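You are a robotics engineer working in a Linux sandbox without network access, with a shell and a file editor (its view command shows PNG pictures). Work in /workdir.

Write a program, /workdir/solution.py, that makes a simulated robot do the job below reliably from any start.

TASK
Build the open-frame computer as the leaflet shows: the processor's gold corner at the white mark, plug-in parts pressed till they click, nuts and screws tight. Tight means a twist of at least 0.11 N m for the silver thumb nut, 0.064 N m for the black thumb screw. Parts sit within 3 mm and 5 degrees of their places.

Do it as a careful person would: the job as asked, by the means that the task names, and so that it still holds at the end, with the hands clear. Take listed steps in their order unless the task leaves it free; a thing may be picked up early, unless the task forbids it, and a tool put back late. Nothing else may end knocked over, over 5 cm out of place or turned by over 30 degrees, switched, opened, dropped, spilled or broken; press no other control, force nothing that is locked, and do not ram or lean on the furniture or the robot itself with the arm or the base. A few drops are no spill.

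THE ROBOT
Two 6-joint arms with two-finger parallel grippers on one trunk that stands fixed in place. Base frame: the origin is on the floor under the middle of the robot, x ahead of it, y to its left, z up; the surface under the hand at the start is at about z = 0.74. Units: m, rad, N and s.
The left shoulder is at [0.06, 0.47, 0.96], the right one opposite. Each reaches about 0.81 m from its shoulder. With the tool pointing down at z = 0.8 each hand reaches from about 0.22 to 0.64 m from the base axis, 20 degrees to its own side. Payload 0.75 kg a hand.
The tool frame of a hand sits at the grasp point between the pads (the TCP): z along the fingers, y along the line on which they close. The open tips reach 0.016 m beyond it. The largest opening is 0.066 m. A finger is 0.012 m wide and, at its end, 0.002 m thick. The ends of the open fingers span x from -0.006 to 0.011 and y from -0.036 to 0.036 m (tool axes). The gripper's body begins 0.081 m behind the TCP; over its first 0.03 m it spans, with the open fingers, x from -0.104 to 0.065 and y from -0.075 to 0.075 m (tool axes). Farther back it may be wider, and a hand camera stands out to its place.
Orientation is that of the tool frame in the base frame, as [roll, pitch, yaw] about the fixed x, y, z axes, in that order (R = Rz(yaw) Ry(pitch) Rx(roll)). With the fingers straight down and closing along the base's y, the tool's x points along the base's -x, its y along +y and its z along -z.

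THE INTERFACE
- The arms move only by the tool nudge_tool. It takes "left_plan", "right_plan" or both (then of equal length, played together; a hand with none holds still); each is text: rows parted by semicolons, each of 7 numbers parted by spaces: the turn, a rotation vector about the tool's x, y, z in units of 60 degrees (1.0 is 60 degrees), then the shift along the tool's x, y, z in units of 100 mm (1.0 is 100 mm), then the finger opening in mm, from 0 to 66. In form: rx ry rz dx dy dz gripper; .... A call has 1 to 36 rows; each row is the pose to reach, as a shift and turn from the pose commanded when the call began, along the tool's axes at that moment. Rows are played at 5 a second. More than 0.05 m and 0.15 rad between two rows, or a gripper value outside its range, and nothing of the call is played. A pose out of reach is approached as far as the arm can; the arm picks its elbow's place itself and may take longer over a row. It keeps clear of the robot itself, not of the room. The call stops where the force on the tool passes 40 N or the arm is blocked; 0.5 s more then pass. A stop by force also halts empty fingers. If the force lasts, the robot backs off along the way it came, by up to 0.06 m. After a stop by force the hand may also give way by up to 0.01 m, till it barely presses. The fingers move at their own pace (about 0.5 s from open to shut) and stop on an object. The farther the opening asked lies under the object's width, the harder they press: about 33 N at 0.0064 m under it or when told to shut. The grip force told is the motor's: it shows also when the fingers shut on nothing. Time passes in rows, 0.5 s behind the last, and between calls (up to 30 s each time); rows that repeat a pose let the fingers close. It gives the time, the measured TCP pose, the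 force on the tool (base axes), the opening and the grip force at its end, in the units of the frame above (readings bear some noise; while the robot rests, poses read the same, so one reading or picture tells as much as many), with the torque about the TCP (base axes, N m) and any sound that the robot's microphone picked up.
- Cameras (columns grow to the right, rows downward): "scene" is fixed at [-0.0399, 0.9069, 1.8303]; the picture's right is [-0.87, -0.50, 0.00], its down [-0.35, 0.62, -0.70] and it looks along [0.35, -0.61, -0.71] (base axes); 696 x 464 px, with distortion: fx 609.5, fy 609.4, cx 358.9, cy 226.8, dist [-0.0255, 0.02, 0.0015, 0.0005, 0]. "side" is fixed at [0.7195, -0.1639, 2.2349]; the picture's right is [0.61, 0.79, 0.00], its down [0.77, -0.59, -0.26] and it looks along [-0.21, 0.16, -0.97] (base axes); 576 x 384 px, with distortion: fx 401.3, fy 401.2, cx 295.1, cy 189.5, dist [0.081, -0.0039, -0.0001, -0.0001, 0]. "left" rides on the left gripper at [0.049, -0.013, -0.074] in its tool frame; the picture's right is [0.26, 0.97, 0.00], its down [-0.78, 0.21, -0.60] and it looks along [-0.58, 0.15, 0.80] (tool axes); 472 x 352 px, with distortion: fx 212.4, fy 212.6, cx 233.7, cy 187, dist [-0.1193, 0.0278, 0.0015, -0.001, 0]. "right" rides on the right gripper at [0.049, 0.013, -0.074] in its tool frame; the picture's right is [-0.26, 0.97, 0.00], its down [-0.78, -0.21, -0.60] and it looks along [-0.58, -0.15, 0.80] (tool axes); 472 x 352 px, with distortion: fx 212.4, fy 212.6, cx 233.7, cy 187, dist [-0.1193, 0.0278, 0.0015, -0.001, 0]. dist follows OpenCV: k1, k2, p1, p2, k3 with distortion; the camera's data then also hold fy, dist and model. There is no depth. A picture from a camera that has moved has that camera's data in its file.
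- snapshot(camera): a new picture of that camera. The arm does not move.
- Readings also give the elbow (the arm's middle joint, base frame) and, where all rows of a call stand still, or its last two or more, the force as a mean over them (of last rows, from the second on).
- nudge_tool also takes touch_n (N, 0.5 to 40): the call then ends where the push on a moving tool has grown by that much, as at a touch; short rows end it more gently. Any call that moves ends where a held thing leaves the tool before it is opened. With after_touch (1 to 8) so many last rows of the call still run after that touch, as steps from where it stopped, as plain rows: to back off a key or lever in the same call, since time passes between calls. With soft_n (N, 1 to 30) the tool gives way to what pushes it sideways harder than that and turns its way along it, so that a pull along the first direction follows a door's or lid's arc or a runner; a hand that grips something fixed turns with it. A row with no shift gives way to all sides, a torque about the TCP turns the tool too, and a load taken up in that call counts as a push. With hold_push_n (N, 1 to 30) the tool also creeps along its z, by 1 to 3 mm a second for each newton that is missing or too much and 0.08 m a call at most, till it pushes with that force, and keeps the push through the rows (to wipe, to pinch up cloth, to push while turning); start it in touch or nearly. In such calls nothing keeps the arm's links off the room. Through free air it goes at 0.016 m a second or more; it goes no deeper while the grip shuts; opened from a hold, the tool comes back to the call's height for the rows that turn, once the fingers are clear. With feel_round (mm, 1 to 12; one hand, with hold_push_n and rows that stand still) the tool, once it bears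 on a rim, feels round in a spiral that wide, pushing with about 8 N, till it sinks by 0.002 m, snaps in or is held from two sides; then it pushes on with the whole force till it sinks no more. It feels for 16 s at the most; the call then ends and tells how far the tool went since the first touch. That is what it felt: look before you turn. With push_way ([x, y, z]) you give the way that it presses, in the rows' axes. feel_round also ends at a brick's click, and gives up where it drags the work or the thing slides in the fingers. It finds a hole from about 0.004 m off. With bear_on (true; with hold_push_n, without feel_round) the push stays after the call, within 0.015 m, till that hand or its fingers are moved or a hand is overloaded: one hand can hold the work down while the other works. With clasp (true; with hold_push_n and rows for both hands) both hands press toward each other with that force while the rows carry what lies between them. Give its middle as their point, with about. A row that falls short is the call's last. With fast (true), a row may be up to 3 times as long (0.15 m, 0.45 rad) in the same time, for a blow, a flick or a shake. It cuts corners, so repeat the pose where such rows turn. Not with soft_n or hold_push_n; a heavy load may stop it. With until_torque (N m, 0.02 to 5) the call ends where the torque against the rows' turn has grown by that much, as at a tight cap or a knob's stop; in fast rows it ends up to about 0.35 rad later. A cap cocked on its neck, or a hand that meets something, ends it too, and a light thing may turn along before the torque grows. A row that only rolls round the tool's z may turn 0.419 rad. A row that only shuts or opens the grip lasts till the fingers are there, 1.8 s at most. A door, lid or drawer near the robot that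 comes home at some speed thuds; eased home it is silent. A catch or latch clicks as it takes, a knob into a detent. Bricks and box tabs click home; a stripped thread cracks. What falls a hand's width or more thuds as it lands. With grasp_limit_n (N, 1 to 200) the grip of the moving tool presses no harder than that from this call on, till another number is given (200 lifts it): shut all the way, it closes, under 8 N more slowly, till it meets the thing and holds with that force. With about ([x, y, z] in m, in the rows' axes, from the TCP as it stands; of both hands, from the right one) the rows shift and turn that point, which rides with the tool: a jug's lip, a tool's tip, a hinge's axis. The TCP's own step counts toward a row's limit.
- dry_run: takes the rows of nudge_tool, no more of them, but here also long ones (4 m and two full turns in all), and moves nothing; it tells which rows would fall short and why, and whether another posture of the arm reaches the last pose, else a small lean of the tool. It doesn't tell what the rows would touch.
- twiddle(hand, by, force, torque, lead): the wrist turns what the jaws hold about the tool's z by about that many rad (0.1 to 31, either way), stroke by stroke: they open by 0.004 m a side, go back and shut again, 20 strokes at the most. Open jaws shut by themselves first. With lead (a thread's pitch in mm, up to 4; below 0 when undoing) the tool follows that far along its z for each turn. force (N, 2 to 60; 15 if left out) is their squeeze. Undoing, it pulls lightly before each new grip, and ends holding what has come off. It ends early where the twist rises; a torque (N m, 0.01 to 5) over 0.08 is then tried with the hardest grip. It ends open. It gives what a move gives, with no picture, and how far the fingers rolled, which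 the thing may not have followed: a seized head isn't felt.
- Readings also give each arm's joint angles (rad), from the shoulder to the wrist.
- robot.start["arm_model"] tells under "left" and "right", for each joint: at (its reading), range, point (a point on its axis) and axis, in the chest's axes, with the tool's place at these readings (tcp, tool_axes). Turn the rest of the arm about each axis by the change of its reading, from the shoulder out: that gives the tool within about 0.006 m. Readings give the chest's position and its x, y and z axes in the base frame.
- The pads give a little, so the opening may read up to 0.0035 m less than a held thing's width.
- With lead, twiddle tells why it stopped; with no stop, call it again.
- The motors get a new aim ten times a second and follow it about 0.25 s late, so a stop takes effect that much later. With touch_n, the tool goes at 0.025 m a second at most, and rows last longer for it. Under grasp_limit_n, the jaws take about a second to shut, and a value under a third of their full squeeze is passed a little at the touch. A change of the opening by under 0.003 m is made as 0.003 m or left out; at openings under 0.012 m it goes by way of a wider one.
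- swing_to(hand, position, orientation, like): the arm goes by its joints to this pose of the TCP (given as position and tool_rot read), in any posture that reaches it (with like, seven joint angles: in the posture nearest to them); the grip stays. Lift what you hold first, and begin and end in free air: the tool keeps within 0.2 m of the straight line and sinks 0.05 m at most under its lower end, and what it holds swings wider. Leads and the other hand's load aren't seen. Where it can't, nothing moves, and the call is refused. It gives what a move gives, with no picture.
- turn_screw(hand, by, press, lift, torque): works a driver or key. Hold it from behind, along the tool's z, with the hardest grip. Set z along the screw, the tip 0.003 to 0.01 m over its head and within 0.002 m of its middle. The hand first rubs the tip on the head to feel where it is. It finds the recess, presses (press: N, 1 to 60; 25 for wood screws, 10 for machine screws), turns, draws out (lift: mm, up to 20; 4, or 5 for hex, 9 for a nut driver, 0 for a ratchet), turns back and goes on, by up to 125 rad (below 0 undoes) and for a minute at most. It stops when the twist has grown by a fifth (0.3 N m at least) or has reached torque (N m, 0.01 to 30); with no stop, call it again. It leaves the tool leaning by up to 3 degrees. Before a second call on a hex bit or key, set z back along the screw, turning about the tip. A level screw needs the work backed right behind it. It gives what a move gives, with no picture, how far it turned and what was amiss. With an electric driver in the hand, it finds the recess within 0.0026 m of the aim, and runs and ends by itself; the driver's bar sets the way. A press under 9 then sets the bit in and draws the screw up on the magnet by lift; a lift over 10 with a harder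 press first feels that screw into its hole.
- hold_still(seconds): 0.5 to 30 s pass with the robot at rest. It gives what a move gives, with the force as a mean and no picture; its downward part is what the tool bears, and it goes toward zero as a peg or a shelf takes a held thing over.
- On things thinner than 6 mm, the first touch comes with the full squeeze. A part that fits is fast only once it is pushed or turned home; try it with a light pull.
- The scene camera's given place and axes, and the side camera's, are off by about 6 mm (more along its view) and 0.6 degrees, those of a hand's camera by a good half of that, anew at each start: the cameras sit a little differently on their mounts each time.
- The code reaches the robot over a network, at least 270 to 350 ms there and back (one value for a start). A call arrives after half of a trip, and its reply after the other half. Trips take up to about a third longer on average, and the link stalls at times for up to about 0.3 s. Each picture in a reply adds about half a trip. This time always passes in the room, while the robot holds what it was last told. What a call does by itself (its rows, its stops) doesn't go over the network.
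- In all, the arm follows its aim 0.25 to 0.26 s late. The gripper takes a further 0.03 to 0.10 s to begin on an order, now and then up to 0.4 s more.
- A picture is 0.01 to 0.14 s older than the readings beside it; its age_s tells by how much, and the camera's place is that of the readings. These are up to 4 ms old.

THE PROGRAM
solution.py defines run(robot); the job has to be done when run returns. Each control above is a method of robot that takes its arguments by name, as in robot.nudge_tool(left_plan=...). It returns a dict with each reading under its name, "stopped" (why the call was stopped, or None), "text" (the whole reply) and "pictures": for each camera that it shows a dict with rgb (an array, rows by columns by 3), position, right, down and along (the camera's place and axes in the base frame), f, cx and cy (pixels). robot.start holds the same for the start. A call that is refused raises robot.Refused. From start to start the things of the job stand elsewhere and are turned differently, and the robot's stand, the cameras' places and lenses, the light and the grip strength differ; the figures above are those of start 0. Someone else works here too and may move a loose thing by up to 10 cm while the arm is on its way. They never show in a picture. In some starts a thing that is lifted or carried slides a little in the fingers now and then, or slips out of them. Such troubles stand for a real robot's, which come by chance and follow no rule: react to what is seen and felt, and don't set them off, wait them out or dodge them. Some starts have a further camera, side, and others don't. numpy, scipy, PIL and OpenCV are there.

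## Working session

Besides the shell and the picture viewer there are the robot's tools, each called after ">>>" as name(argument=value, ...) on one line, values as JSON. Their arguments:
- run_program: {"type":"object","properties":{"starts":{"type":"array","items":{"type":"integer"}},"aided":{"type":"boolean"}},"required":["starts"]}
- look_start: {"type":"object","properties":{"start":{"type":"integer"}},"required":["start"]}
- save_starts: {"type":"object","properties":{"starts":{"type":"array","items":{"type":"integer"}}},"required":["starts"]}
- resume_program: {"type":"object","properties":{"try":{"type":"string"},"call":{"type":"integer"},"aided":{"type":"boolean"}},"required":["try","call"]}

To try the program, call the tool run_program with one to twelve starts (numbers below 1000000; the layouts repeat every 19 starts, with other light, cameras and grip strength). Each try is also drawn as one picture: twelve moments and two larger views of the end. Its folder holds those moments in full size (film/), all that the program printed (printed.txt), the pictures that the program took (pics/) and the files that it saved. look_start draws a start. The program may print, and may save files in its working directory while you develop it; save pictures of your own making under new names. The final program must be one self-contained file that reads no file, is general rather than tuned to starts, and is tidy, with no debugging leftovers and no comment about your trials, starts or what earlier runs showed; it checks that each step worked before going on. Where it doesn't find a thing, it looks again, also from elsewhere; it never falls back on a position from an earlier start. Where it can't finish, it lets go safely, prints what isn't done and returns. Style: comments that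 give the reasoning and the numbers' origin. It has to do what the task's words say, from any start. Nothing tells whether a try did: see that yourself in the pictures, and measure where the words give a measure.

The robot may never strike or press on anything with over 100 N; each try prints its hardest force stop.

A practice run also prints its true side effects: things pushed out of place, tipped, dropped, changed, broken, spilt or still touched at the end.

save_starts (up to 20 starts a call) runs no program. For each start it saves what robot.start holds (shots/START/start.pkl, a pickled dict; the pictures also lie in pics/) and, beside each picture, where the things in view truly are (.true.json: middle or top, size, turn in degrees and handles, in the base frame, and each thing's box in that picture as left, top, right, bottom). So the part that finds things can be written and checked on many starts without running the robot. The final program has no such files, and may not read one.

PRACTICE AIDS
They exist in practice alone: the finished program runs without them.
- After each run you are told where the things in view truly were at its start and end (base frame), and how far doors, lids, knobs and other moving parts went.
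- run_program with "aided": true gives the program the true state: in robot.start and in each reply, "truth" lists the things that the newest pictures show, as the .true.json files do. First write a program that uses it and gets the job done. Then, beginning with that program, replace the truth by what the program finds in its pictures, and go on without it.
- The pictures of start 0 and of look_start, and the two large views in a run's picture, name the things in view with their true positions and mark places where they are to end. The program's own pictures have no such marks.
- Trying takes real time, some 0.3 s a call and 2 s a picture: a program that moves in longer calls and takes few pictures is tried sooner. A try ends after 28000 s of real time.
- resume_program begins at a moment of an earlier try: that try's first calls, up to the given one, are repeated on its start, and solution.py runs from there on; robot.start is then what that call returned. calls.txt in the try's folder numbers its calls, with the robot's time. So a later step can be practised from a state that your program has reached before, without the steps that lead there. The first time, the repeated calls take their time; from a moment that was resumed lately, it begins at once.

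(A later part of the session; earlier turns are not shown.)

```bash
cd /workdir; cat src/c_parts.py
```

```text
# ----------------------------------------------------------------------------------------------
# The things. Sizes (mm) are measured from close pictures. Each is drawn as it stands in the
# finished computer: x away from the robot, the cards' rail toward -y, the origin at its foot.
# ----------------------------------------------------------------------------------------------

def slot(length, inner, outer, top):
    """A white slot along y."""
    return fence('white', inner, length - 2, outer - inner, (18.7, top)) + box('grey', inner, length - 2, (18.7, 20.7))


def crosswise(solids):
    return [(points[:, [1, 0, 2]], material) for points, material in solids]


def bracket(y):
    """A card's metal end plate, and the tab on it whose screw hole lies at y."""
    return placed(box('metal', (-1.8, 18.2), (-9.5, 12.5), (104.5, 106)) + box('metal', (-1.8, 18.2), (12.5, 13.5), (8.4, 106))
                  + rod('black', (8.1, 0), 2.8, (104.4, 106.1), sides=12), (0, y, 0))


def fan_housing(sides=24):
    """A square with a round hole, cut into convex pieces."""
    a = np.arange(sides + 1) * 2 * np.pi / sides
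    way = np.c_[np.cos(a), np.sin(a)]
    inner, outer = way * 43.1 + (0, 46), way / np.abs(way).max(1, keepdims=True) * 46 + (0, 46)
    return sum((prism('white', [*inner[k:k + 2], *outer[k:k + 2]], (-12.5, 12.5), axis=0) for k in range(sides)), [])


def cradle(thickness):
    """Two posts that hold a card upright, and the bar that it stands on."""
    return (box('mat', (-7.2, -4.3), 6, (6, 43)) + box('mat', (thickness + 1, thickness + 4), 6, (6, 43))
            + box('mat', (-1, thickness), 6, (6, 19.7)))


# The frame's origin lies on the table under the middle of the processor's socket.
FRAME = Shape(
    box('metal', (-78.9, 183), (-139.8, 184.4), (0, 8.8)) + box('board', (-69.2, 173), (-101.4, 141.5), (10.4, 18.7))
    + box('grey', 23.5, 23.5, (18.7, 21.2)) + box('gold', 17.8, 17.8, (21.2, 21.4))
    + mirrored(box('white', (20.7, 23.6), (11.7, 23.6), (21.2, 24)) + box('white', (11.7, 20.7), (20.7, 23.6), (21.2, 24)), 0, 1)
    + mirrored(rod('metal', (0, 44), 5.4, (18.7, 23.6)) + rod('metal', (0, 44), 1.9, (23, 36.7), sides=12), 1)
    + prism('white', [(-39, 39), (-21.1, 39), (-39, 21.1)], (18.7, 18.9))
    + placed(rod('white', (-43.9, 30), 2.8, (18.7, 23.8), sides=12) + box('grey', (-62.7, -52.7), (25, 35.1), (18.7, 23.8)),
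             *[(0, -13 * k, 0) for k in range(7)])
    + placed(box('blue', 11.1, 39.6, (18.7, 21.3))
             + mirrored(box('black', 14.4, (41.2, 43.3), (18.7, 24.7))
                        + mirrored(box('black', (11.5, 14.4), (30, 41.2), (18.7, 24.7)), 0), 1), (53, 0, 0))
    + placed(slot(48, 2.8, 4.3, 25.8), (90, -8, 0)) + placed(slot(16.1, 2.8, 4.3, 25.8), (153, -39.8, 0))
    + placed(crosswise(slot(69.3, 2, 4.5, 24.7)) + mirrored(box('white', (67.2, 69.8), 1.2, (18.7, 33.9)), 0),
             (5, 92.2, 0), (5, 118.2, 0))
    + box('metal', (114.6, 155.1), (85.2, 125.2), (18.7, 23.3)) + box('metal', (-62, 44.9), (-102.7, -81.6), (18.7, 45.6))
    + placed(fence('black', 36.3, 4.7, 3.6, (9, 29.4)), (115, 166.1, 0))
    + box('metal', (67, 183), (-128.5, -106.7), (111.3, 123))
    + placed(box('metal', 5.7, 6.5, (9, 111.3)), (74, -117.6, 0), (176.8, -117.6, 0))
    + placed(rod('black', (0, -116.6), 2, (123, 123.1), sides=12), (98, 0, 0), (160.5, 0, 0))
    + placed(rod('white', (0, 0), 3.4, (18.7, 19.2), sides=12), *itertools.product((-62.8, 69.8, 166.7), (-69.8, 135.1), [0])))

LEFT_TRAY = Shape(
    box('mat', 150, 115, (0, 6)) + placed(box('mat', 12, 12, (6, 14)), (-115, 55, 0))
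    + placed(fence('mat', 13.8, 47.6, 2.2, (6, 17.2)), (10, 50, 0)) + placed(fence('mat', 17.8, 18.5, 2, (6, 13)), (114.5, 50, 0))
    + placed(fence('mat', 36.5, 4.8, 2, (6, 26.4)), (100, -75, 0))
    + placed(mirrored(box('mat', 14.5, (41.5, 43.5), (6, 9)) + mirrored(box('mat', (12.5, 14.5), (31, 41.5), (6, 9)), 0), 1), (-55, 55, 0))
    + placed(fence('mat', 68.8, 1.8, 1.8, (6, 15.2)), (-50, -40, 0), (-50, -88, 0)))

RIGHT_TRAY = Shape(
    box('mat', 150, 115, (0, 6)) + placed(box('mat', 11.8, 34.8, (6, 17)), (-115.8, -55, 0))
    + placed(rod('mat', (0, 0), 1.6, (6, 13.5), sides=8), (-120, 85, 0), (-120, 35, 0))
    + placed(box('mat', 16, 30, (6, 14)), (-50, 45, 0))
    + placed(cradle(12.6), (20.1, -59.8, 0), (20.1, 25.5, 0)) + placed(cradle(33.9), (90.6, -56.9, 0), (90.6, 82.8, 0)))

PROCESSOR = Shape(
    box('board', 20, 20, (0, 1.8)) + prism('gold', [(-20, 20), (-20, 10), (-10, 20)], (0.5, 1.9))
    + prism('metal', [(17.1, 17.1), (17.1, -17.1), (-17.1, -17.1), (-17.1, 10.4), (-10.4, 17.1)], (1.6, 5)))

SOCKET_FRAME = Shape(mirrored(box('red', (18.5, 27), 55, (0, 6)), 0)
                     + mirrored(box('red', 18.5, (18.5, 55), (0, 6)) + rod('black', (0, 44), 2.6, (5, 6.1), sides=12), 1))

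NUT = Shape(rod('metal', (0, 0), 8.9, (4, 14)) + rod('metal', (0, 0), 5.1, (0.1, 4), end_radius=8.9)
            + rod('black', (0, 0), 2, (0, 14.1), sides=12))

SHIELD = Shape(box('gold', 11, 40, (0, 5.5)) + placed(box('gold', 1, 40, (5.5, 13)), *[(5 * k, 0, 0) for k in range(-2, 3)]))

MEMORY = Shape(box('board', 66.6, 0.8, (0, 35.3)) + box('navy', 62.1, 3.5, (9.4, 39.3)) + box('white', 51, 3.4, (39.3, 39.5)))

COOLER = Shape(
    box('fins', 22, 46, (34, 119)) + box('grey', 22, 46, (119, 120.5)) + box('copper', 17, 17, (0, 12))
    + placed(mirrored(rod('copper', (0, 26), 3, (120.5, 122), sides=12) + rod('copper', (0, 26), 2.8, (22.6, 34), sides=8)
                      + prism('copper', [(14, 12), (15.2, 10.5), (28.8, 22.6), (23.2, 24.6)], (-2.8, 2.8), axis=0), 1),
             (-11, 0, 0), (0, 0, 0), (11, 0, 0))
    + mirrored(box('black', (-51, -12), (46.5, 49.5), (28, 63)) + box('black', (-51, -22), (36, 46.5), (28, 31))
               + box('black', (-51, -49), (39, 46.5), (31, 63)), 1))

FAN = Shape(fan_housing() + rod('white', (0, 46), 16.9, (-11.3, 12.5), axis=0) + rod('sky', (0, 46), 42, (-6.2, 2.5), axis=0))

SOUND_CARD = Shape(bracket(-76.8) + box('teal', (-2.8, -0.8), (-57.4, 47.9), (16.7, 79)) + box('gold', 0.85, 12.5, (0, 8.6))
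                   + box('black', 0.8, (-63.3, 49.6), (8.6, 80.5)) + box('teal', (0.8, 12.4), (-60.6, 49.6), (13, 80.5)))

GRAPHICS_CARD = Shape(
    bracket(-108.6) + box('orange', (-3, -0.8), (-89.4, 74.6), (16.8, 104.8)) + box('black', 0.8, (-95.1, 75.5), (8.6, 106))
    + box('orange', (0.8, 33.6), (-92.2, 75.5), (12.8, 105.5)) + box('gold', 0.85, 45, (0, 8.6))
    + rod('black', (0, 59.3), 39.9, (30, 33.7), axis=0, sides=24) + rod('orange', (0, 59.3), 15.3, (30, 33.9), axis=0))

SCREW = Shape(rod('black', (0, 0), 6.8, (13.4, 23)) + rod('black', (0, 0), 4, (9.4, 13.4), sides=12)
              + rod('metal', (0, 0), 1.9, (0.2, 9.4), sides=12))

DISK = Shape(box('purple', 35, 3.5, (0, 100)) + box('white', 27.6, 3.6, (37.2, 88.5)))

# Two bystanders that are tall enough to be in the way: an A3 sheet that leans back by 30 degrees, and a cloth.
LEAFLET = Shape(prism('white', [(0, 0), (148, 257), (152, 255), (150, 0)], (-212, 212), axis=1))
CLOTH = Shape(rod('teal', (0, 0), 105, (0, 45)) + rod('teal', (0, 0), 105, (45, 90), end_radius=60))

# In the base frame: the table, and the plate that the arms stand on with their two pedestals.
TABLE_TOP = Shape(box('wood', (200, 1050), 800, (700, 740)))
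STAND = Shape(box('hand', (-50, 188), 640, (740, 832))
              + mirrored(rod('hand', (60, 470), 110, (832, 850)) + rod('hand', (60, 470), 65, (850, 990)), 1))

# The hand in its tool frame; the finger is drawn shut, on the +y side.
FINGER = ([(np.array([(-1.1, 0, 16), (9.3, 0, 16), (-1.1, 0.2, 16), (9.3, 0.2, 16), (-22.9, 6, -45), (26.5, 6, -45),
                      (20.6, 28.7, -45), (-19, 28.7, -45)]), 'hand')]
          + rod('hand', (16.7, -51.4), 11.5, (6.1, 24.7), axis=1) + box('hand', (-23, 22), (6.5, 25), (-81, -45)))
TIP = Z * 16 * MM
PAD = box('hand', (-6, 10), (0, 3), (8, 16))
BODY = Shape(box('hand', (-20, 25), 76, (-104, -80)) + box('hand', (25, 68), 30, (-100, -70))
             + box('hand', (-32, 17), 22, (-130, -82)) + box('hand', (-110, -32), 27, (-138, -95))
             + rod('hand', (0, 0), 33, (-230, -130), sides=8))


@functools.lru_cache(maxsize=8)
def fingers(opening_mm):
    return Shape(mirrored(placed(FINGER, (0, opening_mm / 2, 0)), 1))


# hand is the hand's pose in the part's frame as it shuts, carried the same once the part is off the table.
Grip = collections.namedtuple('Grip', 'hand carried width price')


def pinch(point, across, width, way=-Z, swing=45, beyond=6, price=0.0):
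    """Grips on a point (mm) that close along across, and come along way or up to swing degrees off it.

    The tips reach beyond mm past the point.
    """
    grips = []
    for angle, side in itertools.product(np.arange(-swing, swing + 1, 7.5), (1, -1)):
        y, z = side * unit(across), turn(unit(across) * angle * DEG) @ unit(way)
        hand = pose(np.c_[np.cross(y, z), y, z], np.array(point) * MM) @ at(0, 0, beyond - 16)
        if beyond == 0:  # Then it is the corners of a leaning hand's tips that come down to the point.
            hand = moved(hand, -unit(way) * max(np.array([-6, 6]) * (hand[:3, 0] @ unit(way))) * MM)
        grips.append(Grip(hand, hand, width * MM, price + (angle / 40) ** 2))
    return grips


def round_grips(height, width, beyond, length):
    """Grips on the thick end of a nut or screw: from all sides when it stands, and to 5.2 mm under its axis when it lies.

    Beside a wall a finger may only find room nearer to the thin end, with the hand leaning away, or at the two ends.
    """
    def round_axis(grips, angles):
        return [grip._replace(hand=hand, carried=hand) for grip in grips for hand in pose(rz(np.array(angles))) @ grip.hand]

    return (round_axis(pinch((0, 0, height), X, width, swing=30, beyond=beyond), range(0, 180, 15))
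            + pinch((5.2, 0, height), Y, width, X, 60, 0) + pinch((5.2, 0, height - 3), Y, width, X, 45, 0, 1)
            + round_axis(pinch((2.8, 0, height), Y, width, X, 45, 0, 1.5), (-20, 20))
            + [grip for aside in (-2.5, 0, 2.5) for grip in pinch((5.2, aside, length / 2), Z, length, X, 15, 0, 2 + abs(aside) / 3)])


def dangling(point, centre, across, width, ways, beyond, leans=(0,)):
    """Grips so far from the centre of mass that the part swings down under them when it is lifted.

    On a thin tab the hand may also lean out of its plane.
    """
    down = np.subtract(centre, point) * (1 - np.abs(across))
    hung = itertools.cycle(pinch(point, across, width, down, 0, beyond))
    grips = zip((grip for way in ways for grip in pinch(point, across, width, way, 45, beyond, 1.0)), hung)
    return [Grip(turned(grip.hand, grip.hand[:3, 0] * lean * DEG, np.array(point) * MM), last.hand, grip.width,
                 grip.price + (lean / 15) ** 2) for grip, last in grips for lean in leans]


class Part:
    """A kind of thing.

    rests are its own directions that may point up when it lies loose, stands those in which it
    may be set down to change the grip, and likes the turns that leave it as it was.
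    """

    def __init__(self, shape, mass=0.0, rests=(Z,), stands=(Z,), centre=None, grips=(), likes=(), round=False):
        self.shape, self.mass, self.loose, self.round = shape, mass, mass > 0, round
        self.rests, self.stands, self.grips = np.array(rests), stands, grips
        self.centre = shape.centre if centre is None else np.array(centre) * MM
        self.likes = np.array([np.eye(4), *(turned(np.eye(4), w, shape.centre) for w in likes)])

    def cloud(self):
        return self.shape.cloud(max(3 * MM, self.shape.radius / 11))


HALF_TURN = [Z * np.pi]
PARTS = {
    'frame': Part(FRAME), 'left tray': Part(LEFT_TRAY), 'right tray': Part(RIGHT_TRAY),
    'leaflet': Part(LEAFLET), 'cloth': Part(CLOTH, round=True),
    'processor': Part(PROCESSOR, 0.03, grips=pinch((0, 0, 1.4), X, 37, beyond=0) + pinch((0, 0, 1.4), Y, 37, beyond=0)),
    'socket frame': Part(SOCKET_FRAME, 0.03, grips=pinch((0, 0, 3), X, 54, beyond=4) + pinch((0, 0, 1.4), X, 54, beyond=0, price=1),
                         likes=HALF_TURN),
    'nut': Part(NUT, 0.02, stands=(Z, -X), centre=(0, 0, 8), grips=round_grips(8.8, 17.4, 4, 14), round=True),
    'heat shield': Part(SHIELD, 0.03, (Z, X), grips=pinch((0, 0, 8), X, 22, beyond=4), likes=HALF_TURN),
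    'memory': Part(MEMORY, 0.04, (Z, Y), (), grips=pinch((0, 0, 28), Y, 7, beyond=10), likes=HALF_TURN),
    'cooler': Part(COOLER, 0.3, (unit([0.89, 0, -0.45]), Z, Y, -Y, -X, -Z, unit([0.64, 0, 0.77])), (Y, -Y, -Z, Z), (0, 0, 68),
                   pinch((0, 0, 100), X, 44, beyond=12) + pinch((0, 0, 50), X, 44, Z, 30, 12, 0.5)
                   + pinch((0, 20, 84), X, 44, -Y, 45, 12, 0.5) + pinch((0, -20, 84), X, 44, Y, 45, 12, 0.5)
                   + dangling((0, 0, 5), (0, 0, 68), Y, 34, [unit([-1, 0, 0.5])], 5)),
    'fan': Part(FAN, 0.08, (Z, X, -X), grips=pinch((0, 0, 88), X, 25, beyond=4), likes=[X * np.pi / 2 * k for k in (1, 2, 3)]),
    'sound card': Part(SOUND_CARD, 0.1, (Z, X, -X, -Y), (-Y,), (5, -10, 48), pinch((4.8, -5, 64), X, 15.2, beyond=12)
                       + dangling((8.5, -77.5, 105.2), (5, -10, 48), Z, 1.5, [X, -X], 5, (-20, 0, 20))),
    'graphics card': Part(GRAPHICS_CARD, 0.3, (X, -X, Z, -Y, unit([1, 0, 1]), unit([-1, 0, 1]), unit([-1, 0, 2])), (-Y,), (15, -10, 58),
                          pinch((15.3, -8, 85), X, 36.6, beyond=12) + pinch((15.3, -32, 82), X, 36.6, beyond=12, price=0.5)
                          + dangling((8.5, -109.3, 105.2), (15, -10, 58), Z, 1.5, [X, -X], 5, (-20, 0, 20))),
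    'screw': Part(SCREW, 0.01, stands=(-X,), centre=(0, 0, 17), grips=round_grips(18, 14, 3, 23), round=True),
    'disk': Part(DISK, 0.06, (Z, Y), (), grips=pinch((0, 0, 82), Y, 7, beyond=12), likes=HALF_TURN)}
```

```bash
cd /workdir; cat src/i_find.py src/i_small.py
```

```text
# ----------------------------------------------------------------------------------------------
# Finding things.
# ----------------------------------------------------------------------------------------------

# Where each part stands in its holder, if it is there.
HOLDERS = {
    'processor': ('left tray', at(-115.4, 55.5, 14.4)), 'heat shield': ('left tray', at(-55, 55, 6)),
    'memory 1': ('left tray', at(-50, -40, 6)), 'memory 2': ('left tray', at(-50, -88, 6)),
    'disk': ('left tray', at(100, -75, 6)), 'socket frame': ('right tray', at(-50, 45, 14)),
    'sound card': ('right tray', at(20.1, -8.2, 7)), 'fan': ('left tray', at(10, 50, 6)),
    'cooler': ('left tray', at(114.5, 50, 6)), 'graphics card': ('right tray', at(90.6, 23.9, 7))}


@functools.cache
def as_sought(name):
    """A tray is plain grey and may be half covered, so it is sought together with the parts that stand in it."""
    if not name.endswith('tray'):
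        return PARTS[name]
    solids = PARTS[name].shape.solids
    for other, (holder, T) in list(HOLDERS.items())[:7]:
        if holder == name:
            solids = solids + placed(PARTS[other.rstrip(' 12')].shape.solids, T[:3, 3] / MM)
    return Part(Shape(solids))


class MAP:
    """A grid over the bench, for maps of heights above the table."""
    LOW, STEP, SHAPE = np.array([0.1, -0.7]), 3 * MM, (300, 467)

    @classmethod
    def cells(cls, points):
        cells = np.clip(np.rint((points[..., :2] - cls.LOW) / cls.STEP), 0, np.subtract(cls.SHAPE, 1)).astype(np.int32)
        return cells[..., 0], cells[..., 1]


def region_round(place, reach):
    """A rectangle round a place, as far as it is on the table and within reach."""
    return np.clip(np.array([place[:2] - reach, place[:2] + reach]), (0.18, -0.6), (0.82, 0.6))


def within(region, place):
    return bool(((place[:2] > region[0]) & (place[:2] < region[1])).all())


def pushed(mm):
    """The doubt about something that may have slid on the table by about so much."""
    return spread(np.array([mm, mm, 0]), np.array([0, 0, mm / 4]))


Guess = collections.namedtuple('Guess', 'merit T belief colour')


class Finder(Mover):
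    GOOD = 0.38  # the merit of a right guess is 0.4 to 0.75, that of a wrong one mostly under 0.35

    def evidence(self, views):
        return [Evidence(self.refresh(view)) for view in views]

    def heights(self, skip=None):
        """The height of the known things over each cell of the map."""
        heights = np.zeros(MAP.SHAPE, np.float32)
        solids = [apply(thing.T, corners) for thing in self.things.values() if thing.found and thing is not skip
                  for corners in thing.part.shape.corners]
        for corners in sorted(solids, key=lambda corners: corners[:, 2].max()):
            cv2.fillConvexPoly(heights, cv2.convexHull(np.column_stack(MAP.cells(corners)[::-1])), corners[:, 2].max() - TABLE)
        return heights

    def map_clutter(self, views):
        """Marks where the pictures show something else than the table or a tray, such as a cable."""
        xy = MAP.LOW + np.moveaxis(np.indices(MAP.SHAPE), 0, -1) * MAP.STEP
        points, odd, seen = np.insert(xy, 2, TABLE, axis=2), 0, 0.1
        for e in self.evidence(views):
            pixels, depth = e.view.project(points)
            sight = e.view.inside(pixels) & (depth > 0.05) & (depth < e.view.lookup(e.depth, pixels) + 15 * MM)
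            odd, seen = odd + sight * (e.view.lookup(e.known - e.anything, pixels) < -2), seen + sight
        self.clutter = (cv2.blur(odd / seen, (3, 3)) > 0.4).astype(np.float32)

    def oddness(self, thing):
        """From 0 to 2: how far a loose thing is from lying as it can, and how deep it is in something else."""
        tilt = np.arccos(np.clip((thing.part.rests @ (thing.T @ thing.part.likes)[:, 2, :3].T).max(), -1, 1))
        points = apply(thing.T, thing.part.cloud)
        gaps = [points[:, 2] - TABLE, *(t.part.shape.gap(apply(inv(t.T), points))
                                        for t in self.things.values() if t.found and t is not thing)]
        return np.clip(tilt / (25 * DEG) - 0.3, 0, 1) + np.clip(abs(np.min(gaps)) / (6 * MM) - 0.5, 0, 1)

    def weigh(self, thing, evidence, T, cov, J=None, lying=True):
        """Tries a pose in the views that show most of it. Its merit is mainly the share of edges that fit."""
        before, shape = self.belief.saved(), thing.part.shape
        self.put(thing, T, cov, J)
        seen = np.array([e.score(shape, T[None])[1][0] for e in evidence])
        fits = [self.track(thing, evidence[k].view, 0.1) for k in np.argsort(-seen)[:3] if seen[k] >= min(0.15 * seen.max(), 600)]
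        gain, pixels = np.sum([e.score(shape, (e.T @ inv(self.refresh(e.view).T) @ thing.T)[None]) for e in evidence], 0)[:, 0]
        edges = sum(fit.quality * fit.weight for fit in fits) / (sum(fit.weight for fit in fits) + 10)
        merit = edges + 0.06 * gain / (pixels + 30) - (0.1 * self.oddness(thing) if thing.part.loose and lying else 0)
        guess = Guess(merit, thing.T, self.belief.saved(), gain / (pixels + 30))
        self.belief.restore(before)
        thing.found = False
        return guess

    def guesses(self, thing, evidence, places, count=6):
        """Poses near these places, the best first."""
        part = thing.part
        if part.loose:
            yaws, cov = np.arange(0, 360, 15), spread(0.1 * part.shape.radius / MM + 1.5, 9)
        else:  # These stand flat on the table and roughly face the robot.
            yaws, cov = np.arange(-45, 46, 15), spread(np.array([20, 20, 0.3]), np.array([0.1, 0.1, 5]))
        # A part that has dropped may lie on the board, whose slots and sockets are up to 26 mm high.
        levels = np.clip(cv2.medianBlur(self.heights(), 5)[MAP.cells(places)] - 6 * MM, 0, 20 * MM) * part.loose
        found = sorted((search(part, evidence, place, count, yaws, level) for place, level in zip(places, levels)),
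                       key=lambda poses: -poses[0][0])
        found = [[(score, T) for score, T in poses if part.loose or T[0, 0] > 0.6] for poses in found]
        poses = [T for rank, poses in enumerate(found) for _, T in poses[:max(1, count - 3 * rank)]]
        return sorted((self.weigh(thing, evidence, T, cov) for T in poses), key=lambda guess: -guess.merit)

    def adopt(self, thing, guess, least):
        if guess.merit > least:
            self.belief.restore(guess.belief)
            thing.found = True
        return thing.found

    def in_holder(self, thing):
        holder, local = HOLDERS[thing.name]
        holder = self.things[holder]
        return holder.T @ local, spread(1.2, 1.5), lever(holder.T[:3, :3] @ local[:3, 3]) @ holder.J

    def track_fixed(self, thing, view):
        """The frame and the trays only stand on the table. One that is in plain view but does not fit has been pushed along."""
        fit = self.track(thing, view, 0.3)
        if fit.quality < 0.3 and fit.weight > 80:
            before = self.belief.saved()
            self.belief.loosen(thing.estimate, pushed(12))
            again = self.track(thing, view, 0.42)
            self.note('refit', thing.name, fit.quality, fit.weight, again.quality, change(fit.T, again.T)[:3] / MM)
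            if again.quality <= 0.42:
                self.belief.restore(before)

    def glance(self, arm, *things):
        """A picture from where the hand is. The fixed things in it tell where that is; then the named things are fitted."""
        view = self.view(arm)
        for name in ('frame', 'left tray', 'right tray'):
            if self.things[name].found:
                self.track_fixed(self.things[name], view)
        view.fits = [self.track(thing, view) for thing in things]
        return view

    def look(self, target, distance, elevations=(75, 60, 45), points=None, earlier=(), arms=None, skip=None):
        """Looks at a place with the hand that is better placed, and from another side than in the earlier views."""
        def price(cameras):
            ways = -cameras[:, :3, 2]
            return sum(2.5 * np.exp((ways @ -view.T[:3, 2] - 1) / 0.12) for view in earlier)

        arms = arms or sorted(self.arms, key=lambda arm: norm(arm.shoulder - target))
        for arm, farther in itertools.product(arms, (0, 0.04, 0.1)):
            if not arm.held:
                with contextlib.suppress(Trouble):
                    self.clear_for(arm, target)
                    self.go(arm, self.viewpoint(arm, target, distance + farther, elevations, points, price, skip), arm.OPEN)
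                    return self.glance(arm)
        raise Trouble('no place to look from')

    def seek(self, thing, region, views=()):
        """Finds a loose thing: from afar, then from near by and from other sides until one pose clearly wins."""
        thing.found, views, part = False, list(views), thing.part
        distance = np.clip(0.115 + 1.5 * part.shape.radius, 0, 0.27)
        low, high = np.array(region)
        spots = (low + (high - low) * share for share in itertools.cycle([(0.5, 0.5), (0.3, 0.8), (0.7, 0.2), (0.3, 0.2), (0.7, 0.8)]))
        for attempt in range(11):
            guesses, near = [], []
            if views:
                evidence = self.evidence(views[-4:])
                guesses = self.guesses(thing, evidence, seeds(part.shape, evidence, region, 3 if part.shape.radius > 0.03 else 5))
            if guesses:
                best = guesses[0]
                middle = apply(best.T, part.shape.centre)
                near = [view for view in views if hasattr(view, 'aim') and norm(view.aim - middle) < 0.02 + part.shape.radius / 2]
                rival = max((g.merit for g in guesses if apart(part, g.T, best.T) > 0.45), default=0)
                self.note('seek', thing.name, attempt, best.merit, rival, len(near), middle, best.T[2, :3])
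                if near and best.merit - rival > (0.12, 0.06, 0)[min(len(near), 3) - 1] and self.adopt(thing, best, self.GOOD - 0.02 * len(near)):
                    return
            if guesses and best.merit > 0.2 and len(near) < 3:
                # While the hand goes there, the guess stands in as an obstacle.
                self.put(thing, best.T, spread(5, 5))
                points = apply(best.T, part.cloud[::7])
                views.append(self.look(middle, distance, points=points[points[:, 2] > middle[2]], earlier=near, skip=thing))
                views[-1].aim, thing.found = middle, False
            else:
                views.append(self.look(np.r_[next(spots), TABLE], 0.27, (80, 65), earlier=views[-2:]))
        raise Trouble(f'the {thing.kind} was not found')

    def find_fixed(self, name, region, views, least):
        thing = self.things[name]
        for attempt in range(4):
            evidence = self.evidence(views[-4:])
            thing.part = as_sought(name)
            guesses = self.guesses(thing, evidence, seeds(thing.part.shape, evidence, region, 2), 5)
            thing.part = PARTS[name]
            if guesses and self.adopt(thing, guesses[0], least):
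                return
            views.append(self.look(np.r_[np.mean(region, 0), TABLE], 0.36, (70, 55), earlier=views[-2:]))
        raise Trouble(f'the {name} was not found')


# ----------------------------------------------------------------------------------------------
# Nuts and screws are too small and too plain for a search by colour. They are spotted as marks on
# the bare table or tray, and then every way that they can lie is tried in close pictures.
# ----------------------------------------------------------------------------------------------

def blurred(image, sigma):
    return cv2.GaussianBlur(image.astype(np.float32), (0, 0), sigma)


def square(half):
    return np.stack(np.meshgrid(*[np.arange(-half, half + 1.0)] * 2), -1)


def lies(kind, step):
    """Turns of a nut or screw, about step degrees apart. A nut may also lean on an edge, or rest on its cone."""
    tilts = (0, 16, 47, 90, 180) if kind == 'nut' else (0, 90, 180)
    return np.array([rz(yaw) @ ry(tilt) for tilt in tilts
                     for yaw in np.linspace(0, 360, max(1, int(360 * np.sin(tilt * DEG) / step)), endpoint=False)])


class Match:
    """How well a nut or screw fits one picture, for each of some turns and each shift of up to 11 pixels round a place."""
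    SHIFT, HALF = 11, 28

    def __init__(self, kind, evidence, place, turns):
        view, part = evidence.view, PARTS[kind]
        pixel, depth = view.project(place)
        self.view, self.pixel, self.scale = view, pixel, view.f / depth * MM
        shiny, dark = self.signs(kind, evidence, square(self.HALF + self.SHIFT) + pixel.round())
        shifts = square(self.SHIFT).reshape(-1, 2) / self.scale * MM @ view.T[:3, :2].T
        patch = square(self.HALF) + pixel.round()
        rays = view.rays(patch)
        # The camera's own place is only good to about 1.5 mm.
        slack = -0.03 * ((square(4) / self.scale / 1.5) ** 2).sum(-1)
        self.scores = []
        for R in turns:
            view.scene[kind] = part.shape, pose(R, place - R @ part.centre)
            far, _, material, normal = view.cast(patch, {kind: view.scene[kind]})
            area = (far < view.lookup(evidence.depth, patch) + 12 * MM) / self.scale ** 2
            # Metal only stands out where it mirrors what is overhead, not where it mirrors the ground.
            sky = 0.5 + 0.5 * (rays - 2 * (rays * normal).sum(-1, keepdims=True) * normal)[..., 2] / np.linalg.norm(rays, axis=-1)
            score = sum(cv2.matchTemplate(np.float32(sign), np.float32(weight * (material == MATERIAL[name])), cv2.TM_CCORR)
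                        for sign, weight, name in ((shiny, area * sky, 'metal'), (dark, area, 'black')))
            edges = Edges(view, kind, view.scene[kind][1], 0.7)
            if edges.count >= 8:
                edges.weight = np.maximum(edges.weight, 0.7)
                score += edges.score(np.c_[shifts, 0 * shifts]).reshape(score.shape) / (edges.weight.sum() + 5)
            # As a nut, anything scores some 0.25 more. With that taken off, the two kinds can be compared.
            self.scores.append(grey_dilation(score - 0.25 * (kind == 'nut'), structure=slack, mode='nearest'))
        del view.scene[kind]

    def signs(self, kind, evidence, pixels):
        """What a square mm of metal, and one of black, adds to the score at these pixels (weights set on close pictures).

        The ends of a nut are told by the dark spot of its hole, those of a screw by the bright streak of its stem.
        """
        light, metal, black = (self.view.lookup(plane, pixels) for plane in (
            self.view.image[..., 0], evidence.gain(MATERIAL['metal']), evidence.gain(MATERIAL['black'])))
        disc = cv2.getStructuringElement(cv2.MORPH_ELLIPSE, (int(6.5 * self.scale) | 1,) * 2)
        if kind == 'nut':
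            return 1e-3 * metal, 0.07 * (np.minimum(cv2.morphologyEx(light, cv2.MORPH_BLACKHAT, disc), 0.7) - 0.2)
        return 2e-3 * metal + 0.017 * np.minimum(cv2.morphologyEx(light, cv2.MORPH_TOPHAT, disc), 0.8), 4e-4 * black

    def at(self, turn_index, places):
        cells = np.float32(self.view.project(places)[0] - self.pixel + self.SHIFT)
        return cv2.remap(self.scores[turn_index], cells[None], None, cv2.INTER_LINEAR)[0]


Spot = collections.namedtuple('Spot', 'score kind T place')


class Surveyor(Finder):
    SMALL_GOOD = 0.21  # in close pictures a nut or screw scores 0.25 or more, a bare place 0.16 at most

    def ground(self):
        """The map of heights, without pins and the like."""
        return cv2.medianBlur(self.heights(), 5)

    def marks(self, kind, evidence, region, count):
        """Places where the ground differs from the ground round it: darker for a screw, brighter or in hue for a nut."""
        step = 1.5 * MM
        xy = np.stack(np.meshgrid(*(np.arange(a, b, step) for a, b in zip(*region))), -1)
        height, heat, sights = self.ground()[MAP.cells(xy)], 0, 0.5
        for e in evidence:
            pixels, depth = e.view.project(np.dstack([xy, TABLE + height]))
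            image = cv2.remap(e.image, np.float32(pixels), None, cv2.INTER_LINEAR)
            sight = e.view.inside(pixels) & (depth > 0.04) & (depth < e.view.lookup(e.depth, pixels) + 5 * MM)
            odd, plain = np.zeros(height.shape), np.zeros(height.shape)
            for level in (0, 6, 17.5):  # the table, a tray, and the screws' block or the board
                flat = weight = cv2.erode(np.uint8(sight & (np.abs(height / MM - level) < 2)), np.ones((3, 3)))
                for _ in range(2):
                    off = image - blurred(image * weight[..., None], 10) / (blurred(weight, 10)[..., None] + 1e-6)
                    weight = flat * np.exp(-(off ** 2).sum(-1) / 0.1)
                sign = (np.maximum(off[..., 0], 0) + 1.5 * np.linalg.norm(off[..., 1:], axis=-1) - 0.08 if kind == 'nut'
                        else -off[..., 0] - 0.15)
                odd, plain = odd + flat * np.clip(sign, 0, 0.45), plain + flat
            spot = blurred(odd, 3.3) / np.maximum(blurred(plain, 3.3), 0.5) - 0.8 * blurred(odd, 10) / np.maximum(blurred(plain, 10), 0.3)
            # The part's middle is some 7 mm up, so it shows against the ground behind it.
            behind = np.float32((xy + (xy - e.T[:2, 3]) * 7 * MM / (e.T[2, 3] - TABLE) - xy[0, 0]) / step)
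            seen = cv2.remap(np.minimum(2 * blurred(plain, 3.3), 1), behind, None, cv2.INTER_LINEAR)
            heat, sights = heat + cv2.remap(spot, behind, None, cv2.INTER_LINEAR) * seen, sights + seen
        heat = np.float32(heat / sights)
        peaks = (heat >= cv2.dilate(heat, np.ones((11, 11)))) & (heat > 0.01)
        return np.dstack([xy, TABLE + height + 7 * MM])[peaks][np.argsort(-heat[peaks])[:count]]

    def ranking(self, kind, matches, place, turns):
        """For each turn the best score and pose within 7 mm of a place, resting on the ground; the best first."""
        part, xy, ground = PARTS[kind], square(10).reshape(-1, 2) * 0.7 * MM + place[:2], self.ground()
        levels = np.concatenate([spread_by(ground, np.ones((3, 3)))[MAP.cells(xy)] for spread_by in (cv2.erode, cv2.dilate)])
        points = part.shape.points - part.centre
        thick, ranked = np.linalg.norm(points[:, :2], axis=1) > 3 * MM, []
        for k, R in enumerate(turns):
            # A screw's stem may reach down into a hole.
            places = np.c_[np.r_[xy, xy], TABLE + np.maximum(levels - (points[thick] @ R[2]).min(), -(points @ R[2]).min())]
            scores = np.mean([match.at(k, places) for match in matches], 0) - 0.04 * (R[2, 2] < -0.9)
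            ranked.append(Spot(scores.max(), kind, pose(R, places[scores.argmax()] - R @ part.centre), places[scores.argmax()]))
        return sorted(ranked, key=lambda spot: -spot.score)

    def best_lie(self, kind, evidence, place, step):
        turns = lies(kind, step)
        return self.ranking(kind, [Match(kind, e, place, turns) for e in evidence], place, turns)[0]

    def loose_small(self):
        return [thing for thing in self.things.values() if thing.kind in ('nut', 'screw') and not (thing.base or thing.arm)]

    def inspect(self, thing, place):
        """Looks closely at a place, from above and then from the sides, until one way of lying clearly wins."""
        for each in self.loose_small():
            each.found &= each is not thing and norm(each.centre - place) > 14 * MM
        turns, evidence, matches = lies(thing.kind, 12), [], []
        for margin in (np.inf, 0.2, 0.12, 0.06, 0):
            views = [e.view for e in evidence]
            evidence += self.evidence([self.look(place, 0.125, (60, 45, 75) if views else (85, 75, 60), place[None], views)])
            matches.append(Match(thing.kind, evidence[-1], place, turns))
            best, *others = self.ranking(thing.kind, matches, place, turns)
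            place, rival = best.place, next(spot for spot in others if spot.T[:3, 2] @ best.T[:3, 2] < 0.8)
            self.note('inspect', thing.name, best.score, rival.score, place * 1e3, best.T[:3, 2])
            if best.score < self.SMALL_GOOD - 0.1 * (not views):
                return False
            if best.score - rival.score >= margin:
                break
        other = self.best_lie('screw' if thing.kind == 'nut' else 'nut', evidence[:3], place, 20)
        self.note('as other', other.score)
        if other.score > best.score:
            return False
        about = lever(best.T[:3, 3] - place)
        doubt = about @ spread(np.array([2, 2, 1]), np.array([3, 3, 6])) @ about.T
        return self.adopt(thing, self.weigh(thing, evidence, best.T, doubt, lying=False), -np.inf)

    def sweep(self, region):
        """Views from 0.19 m that cover a region between them."""
        counts = np.ceil((region[1] - region[0]) / (0.18, 0.13)).astype(int)
        views = []
        for cell in np.ndindex(*counts):
            with contextlib.suppress(Trouble):
                place = np.r_[region[0] + (region[1] - region[0]) * (cell + np.array(0.5)) / counts, TABLE + 6 * MM]
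                views.append(self.look(place, 0.19, (80, 65), earlier=views[-1:]))
        return views

    def spot_small(self, region):
        """The likely places of the loose nuts and screws in a region. They are put there roughly, to keep the fingers off them."""
        views, loose, spots = self.sweep(region), self.loose_small(), []
        for thing in loose:
            thing.found &= not within(region, thing.centre)
        evidence = self.evidence(views)
        for kind in sorted({thing.kind for thing in loose}):
            for place in self.marks(kind, evidence, region, 8 if kind == 'nut' else 5):
                sights = [e for e in evidence if e.at(place[None], np.zeros(1, int))[2][0]]
                if sights:
                    spots.append(self.best_lie(kind, sorted(sights, key=lambda e: norm(e.T[:3, 3] - place))[:2], place, 45))
        spots.sort(key=lambda spot: -spot.score)
        self.note('marks', *[f'{spot.kind[0]}{spot.score:.2f}@{spot.place[0]*1e3:.0f},{spot.place[1]*1e3:.0f}' for spot in spots[:9]])
        for spot, thing in itertools.product(spots, loose):
            vacant = all(norm(each.centre - spot.place) > 14 * MM for each in loose if each.found)
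            if thing.kind == spot.kind and spot.score > self.SMALL_GOOD and vacant and not thing.found:
                self.put(thing, spot.T, spread(3, 10))
        return spots

    def seek_small(self, thing, region):
        for spot in [spot for spot in self.spot_small(region) if spot.kind == thing.kind and spot.score > 0.08][:4]:
            if self.inspect(thing, spot.place):
                return
        thing.found = False
        raise Trouble(f'the {thing.kind} was not found')

    def home_region(self, thing):
        """Round the holder that a part belongs to, as far as it may have tumbled."""
        holder, local = HOLDERS.get(thing.name, ('right tray', at(-135, 0, 0)))
        return region_round((self.things[holder].T @ local)[:3, 3], (0.2, 0.2) if thing.name in HOLDERS else (0.085, 0.19))

    def find(self, thing):
        """Seeks a thing round where it last was, then where it belongs, then farther and farther afield."""
        last, home = thing.centre, self.home_region(thing)
        regions = [home, region_round(np.mean(home, 0), (0.22, 0.3))]
        if last[2] > TABLE:
            regions.insert(int(thing.part.round and within(home, last)), region_round(last, (0.13, 0.13)))
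            regions.append(region_round(last, (0.25, 0.3)))
        for region in regions:
            with contextlib.suppress(Trouble):
                return self.seek_small(thing, region) if thing.part.round else self.seek(thing, region)
        raise Trouble(f'the {thing.kind} was not found')

    def confirm(self, thing, view):
        """Makes sure that a view shows a thing where it is believed to be."""
        if thing.part.round:
            thing.found = False
            match = Match(thing.kind, self.evidence([view])[0], thing.centre, [thing.T[:3, :3]])
            quality = match.at(0, thing.centre + np.insert(square(3).reshape(-1, 2), 2, 0, axis=1) * MM).max()
            thing.found = quality > 0.12
            if thing.found:
                self.track(thing, view)
        else:
            quality = self.track(thing, view, 0.25).quality
            thing.found = quality > 0.25
        self.note('confirm', thing.name, quality)
        if not thing.found:
            raise Trouble(f'the {thing.kind} is not where it was')

    def survey(self):
        """Looks over the bench from above the tallest thing, and finds everything on it."""
        views = {arm: [self.view(arm, self.link.start['pictures'][arm.side])] for arm in self.arms}
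        for arm in self.arms:
            self.track_fingers(views[arm][0])
            views[arm].append(self.look(np.array([0.41, 0.06 * arm.sign, TABLE]), 0.36, (70, 60), arms=[arm]))
            self.track_fingers(views[arm][1])
            if arm.side == 'left':
                self.find_fixed('frame', ((0.25, -0.25), (0.6, 0.25)), views[arm], 0.5)
            middle = self.things['frame'].centre[:2]
            for shift, distance, elevations in (((0, 0.31), 0.36, (80, 70)), ((0.17, 0.33), 0.34, (65, 55))):
                views[arm].append(self.look(np.r_[middle + shift * np.array([1, arm.sign]), TABLE], distance, elevations, arms=[arm]))
            beside = middle + [0, 0.31 * arm.sign]
            self.find_fixed(arm.side + ' tray', (beside - 0.15, beside + 0.15), views[arm], 0.42)
            evidence = self.evidence(views[arm][1:])
            for name, (holder, _) in HOLDERS.items():
                if holder == arm.side + ' tray':
                    self.adopt(self.things[name], self.weigh(self.things[name], evidence, *self.in_holder(self.things[name])), 0.22)
        left, right = self.arms
        for name, region, arm, least in (('leaflet', ((0.6, -0.5), (0.9, 0.1)), right, 0.8), ('cloth', ((0.6, -0.1), (0.95, 0.5)), left, 0.2)):
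            with contextlib.suppress(Trouble):
                self.find_fixed(name, region, views[arm][:], least)
        for thing in sorted(self.things.values(), key=lambda thing: -thing.part.shape.radius):
            if thing.name in HOLDERS and not thing.found:
                with contextlib.suppress(Trouble):
                    self.seek(thing, self.home_region(thing), views[self.arms[HOLDERS[thing.name][0] == 'right tray']])
        self.map_clutter(views[left][1:] + views[right][1:])
        self.floor = TABLE
        self.spot_small(self.home_region(self.things['nut 1']))
```

```bash
cd /workdir; cat src/g_bench.py; sed -n 1,110p src/d_vision.py
```

```text
# ----------------------------------------------------------------------------------------------
# The bench: what lies where, as the hands' cameras have seen it.
# ----------------------------------------------------------------------------------------------

class Thing:
    """Its estimate is a pose in the tool frame while an arm holds it, on its base once it is built in, else in the base frame."""

    def __init__(self, name, belief):
        self.name, self.kind, self.estimate = name, name.rstrip(' 12'), belief.new(np.eye(4), 0)
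        self.part, self.found, self.arm, self.base = PARTS[self.kind], False, None, None

    @property
    def T(self):
        return (self.arm.hand if self.arm else self.base.T if self.base else np.eye(4)) @ self.estimate.value

    @property
    def J(self):
        if self.base:
            R = self.base.T[:3, :3]
            return lever(R @ self.estimate.value[:3, 3]) @ self.base.J + both(R) @ self.estimate.J
        return self.arm.carried(self.estimate, self.arm.q) if self.arm else self.estimate.J

    @property
    def centre(self):
        return apply(self.T, self.part.centre)


class Bench:
    def __init__(self, robot):
        self.link, self.belief = Link(robot), Filter()
        self.arms = [Arm(self.link, side, self.belief) for side in ('left', 'right')]
        names = [kind + number for kind in PARTS for number in ((' 1', ' 2') if kind in ('nut', 'memory', 'screw') else ('',))]
        self.things = {name: Thing(name, self.belief) for name in names}

    def other(self, arm):
        return self.arms[arm is self.arms[0]]

    def view(self, arm, picture=None):
        view = View(picture or self.link.call('snapshot', camera=arm.side)['pictures'][arm.side])
        view.arm, view.q, view.postures = arm, arm.q, [(each, each.q, each.width) for each in self.arms]
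        return self.refresh(view)

    def refresh(self, view):
        """Gives a view the latest poses: of its camera, and of every known shape but its own hand's body."""
        view.T = view.arm.hand_at(view.q) @ view.arm.mount.value
        view.scene = {'table': (TABLE_TOP, np.eye(4)), 'stand': (STAND, np.eye(4))}
        view.scene.update({name: (thing.part.shape, thing.T) for name, thing in self.things.items() if thing.found})
        for arm, q, width in view.postures:
            view.scene[arm.side + ' fingers'] = (fingers(round(width / MM * 2) / 2), arm.hand_at(q))
            if arm is not view.arm:
                view.scene['other hand'] = (BODY, arm.hand_at(q))
        return view

    def fit(self, view, name, J):
        """Fits a shape whose pose has the errors J; returns the fit and the means to take it into the filter."""
        T = self.refresh(view).scene[name][1]
        carry = lever(T[:3, 3] - view.T[:3, 3])
        J = J - carry @ view.arm.carried(view.arm.mount, view.q)
        # The filter no longer holds the unsteady error of a hand that has moved on since the picture.
        cov = self.belief.doubt(J) + FIT + (0 if view.q is view.arm.q else 2 * carry @ REST @ carry.T)
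        fit = Fit(view, name, T, cov)
        return fit, lambda: self.belief.update(J, cov, change(T, fit.T), fit.info)

    def track(self, thing, view, least=0.16):
        """Corrects a thing's pose by a view, if it fits there; returns the fit."""
        fit, accept = self.fit(view, thing.name, thing.J)
        if fit.quality > least:
            accept()
        return fit

    def track_fingers(self, view):
        """The fingers in a hand's own picture tell how its camera sits."""
        fit, accept = self.fit(view, view.arm.side + ' fingers', view.arm.errors(view.q))
        if fit.quality > 0.2:
            accept()
        return fit

    def put(self, thing, T, cov, J=None):
        """Says where a loose thing is."""
        thing.found, thing.base = True, None
        self.belief.redefine(thing.estimate, T, thing.estimate.J * 0 if J is None else J, cov)

    def put_on(self, thing, base, local, cov):
        """Says where a thing sits on its base; from here on it moves with that."""
        self.put(thing, local, cov)
        thing.base = base


# ----------------------------------------------------------------------------------------------
# Pictures, and fitting a shape's edges to them.
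# ----------------------------------------------------------------------------------------------

def opponent(rgb):
    """Log brightness and two log colour ratios: a change of light only shifts the first."""
    r, g, b = np.moveaxis(np.log(np.asarray(rgb, np.float32) + 12), -1, 0)
    return np.stack([(r + g + b) / 3, 1.2 * (r - g), 0.6 * (r + g) - 1.2 * b], -1)


def camera_pose(picture):
    axes = np.c_[picture['right'], picture['down'], picture['along']]
    return pose(Rotation.from_matrix(axes).as_matrix(), picture['position'])


class View:
    """A picture without its lens distortion. T is the camera's pose, scene the (shape, pose) pairs in it."""

    def __init__(self, picture):
        height, width = picture['rgb'].shape[:2]
        self.f = picture['f']
        # Barrel distortion squeezes the rim, so the straightened picture needs a border.
        border = 48 if picture['dist'][0] < -0.05 else 0
        self.size = np.array([width, height]) + 2 * border
        self.middle = np.array([picture['cx'], picture['cy']]) + border
        raw = np.array([[self.f, 0, picture['cx']], [0, picture['fy'], picture['cy']], [0, 0, 1]])
        flat = np.array([[self.f, 0, self.middle[0]], [0, self.f, self.middle[1]], [0, 0, 1]])
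        u, v = cv2.initUndistortRectifyMap(raw, np.array(picture['dist'], float), None, flat,
                                           tuple(map(int, self.size)), cv2.CV_32FC1)
        self.rgb = cv2.remap(picture['rgb'], u, v, cv2.INTER_CUBIC, borderMode=cv2.BORDER_REPLICATE)
        self.valid = (u > 2) & (v > 2) & (u < width - 3) & (v < height - 3)
        self.image = opponent(self.rgb)
        self.T, self.scene = camera_pose(picture), {}

    def project(self, points):
        """Pixels and depths of points given in the base frame."""
        p = (points - self.T[:3, 3]) @ self.T[:3, :3]
        return p[..., :2] / np.maximum(p[..., 2:], 1e-3) * self.f + self.middle, p[..., 2]

    def rays(self, pixels):
        """Directions in the base frame, one unit of depth long."""
        flat = (pixels - self.middle) / self.f
        return np.concatenate([flat, np.ones_like(flat[..., :1])], -1) @ self.T[:3, :3].T

    def lookup(self, plane, pixels):
        u, v = (np.clip(np.rint(pixels[..., a]), 0, self.size[a] - 1).astype(int) for a in (0, 1))
        return plane[v, u]

    def inside(self, pixels):
        return self.lookup(self.valid, pixels) & (pixels >= 0).all(-1) & (pixels < self.size).all(-1)

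    def cast(self, pixels, scene):
        """What the scene shows at these pixels: depth, index of the thing (-1: none), material, normal."""
        rays = self.rays(pixels.reshape(-1, 2))
        lengths = np.linalg.norm(rays, axis=1)
        depth, thing = np.full(len(rays), np.inf), np.full(len(rays), -1)
        material, normal = np.zeros(len(rays), int), np.zeros((len(rays), 3))
        for n, (shape, T) in enumerate(scene.values()):
            to_centre = apply(T, shape.centre) - self.T[:3, 3]
            gap = to_centre @ to_centre - shape.radius ** 2
            near = np.nonzero(rays @ to_centre >= (lengths * np.sqrt(gap) if gap > 0 else -np.inf))[0]
            for part in np.array_split(near, 1 + len(near) // 20000) if len(near) else ():
                i, t, solid, face = shape.cast(apply(inv(T), self.T[:3, 3]), rays[part] @ T[:3, :3])
                front = t < depth[part[i]]
                i = part[i[front]]
                depth[i], thing[i], material[i] = t[front], n, shape.material[solid[front]]
                normal[i] = face[front] @ T[:3, :3].T
        size = pixels.shape[:-1]
        return depth.reshape(size), thing.reshape(size), material.reshape(size), normal.reshape(*size, 3)


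def shaded(material, normal):
    """Expected colours: the light comes from above, so upright faces are about a third darker."""
    return COLOUR[material] - (0.35 * (1 - np.maximum(normal[..., 2:], -0.5)) * X).astype(np.float32)


class Edges:
    """The visible edge points of one thing, each with how well the picture fits at offsets across it."""
    HALF, RANGE = 6, 16  # samples on each side: of the expected profile, of the search

    def __init__(self, view, name, T, step, most=700):
        shape = view.scene[name][0]
        scene = {**view.scene, name: (shape, T)}
        self.step = step
        facing = np.einsum('nkd,nd->nk', shape.edge_faces, apply(inv(T), view.T[:3, 3]) - shape.edge_point) > 0
        sharp = (shape.edge_faces[:, 0] * shape.edge_faces[:, 1]).sum(1) < 0.85
        k = np.nonzero(np.where(sharp, facing.any(1), facing[:, 0] != facing[:, 1]))[0]
        points = apply(T, shape.edge_point[k])
        pixels, depth = view.project(points)
        along = view.project(points + shape.edge_step[k] @ T[:3, :3].T)[0] - pixels
        length = np.linalg.norm(along, axis=1) * (view.inside(pixels) & (depth > 0.02))
        pitch = max(3, 2 * step, length.sum() / (2.5 * most))
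        keep = np.nonzero(shape.edge_rank[k] < length / pitch)[0]
        seen = view.cast(pixels[keep], scene)[0] > depth[keep] - 0.7 * MM
        keep = keep[seen]
        along = along[keep] / length[keep, None]
        across = along[:, ::-1] * [1, -1]

        offsets = (np.arange(2 * self.HALF) - self.HALF + 0.5) * step
        far, thing, material, normal = view.cast(pixels[keep, None] + offsets[:, None] * across[:, None], scene)
        own = thing == list(scene).index(name)
        a, b = self.HALF - 1, self.HALF
        same = material[:, a] == material[:, b]
        real = (own[:, a] | own[:, b]) & ~(same & ((normal[:, a] * normal[:, b]).sum(1) > 0.9))
        # Where a hand passes in front, its rough outline could be taken for the thing's.
        real &= ~(~own & (material == MATERIAL['hand']) & (far < depth[keep, None] + 3 * MM)).any(1)
        keep, along, across = keep[real], along[real], across[real]
        self.index, self.pixels, self.across = k[keep], pixels[keep], across
```

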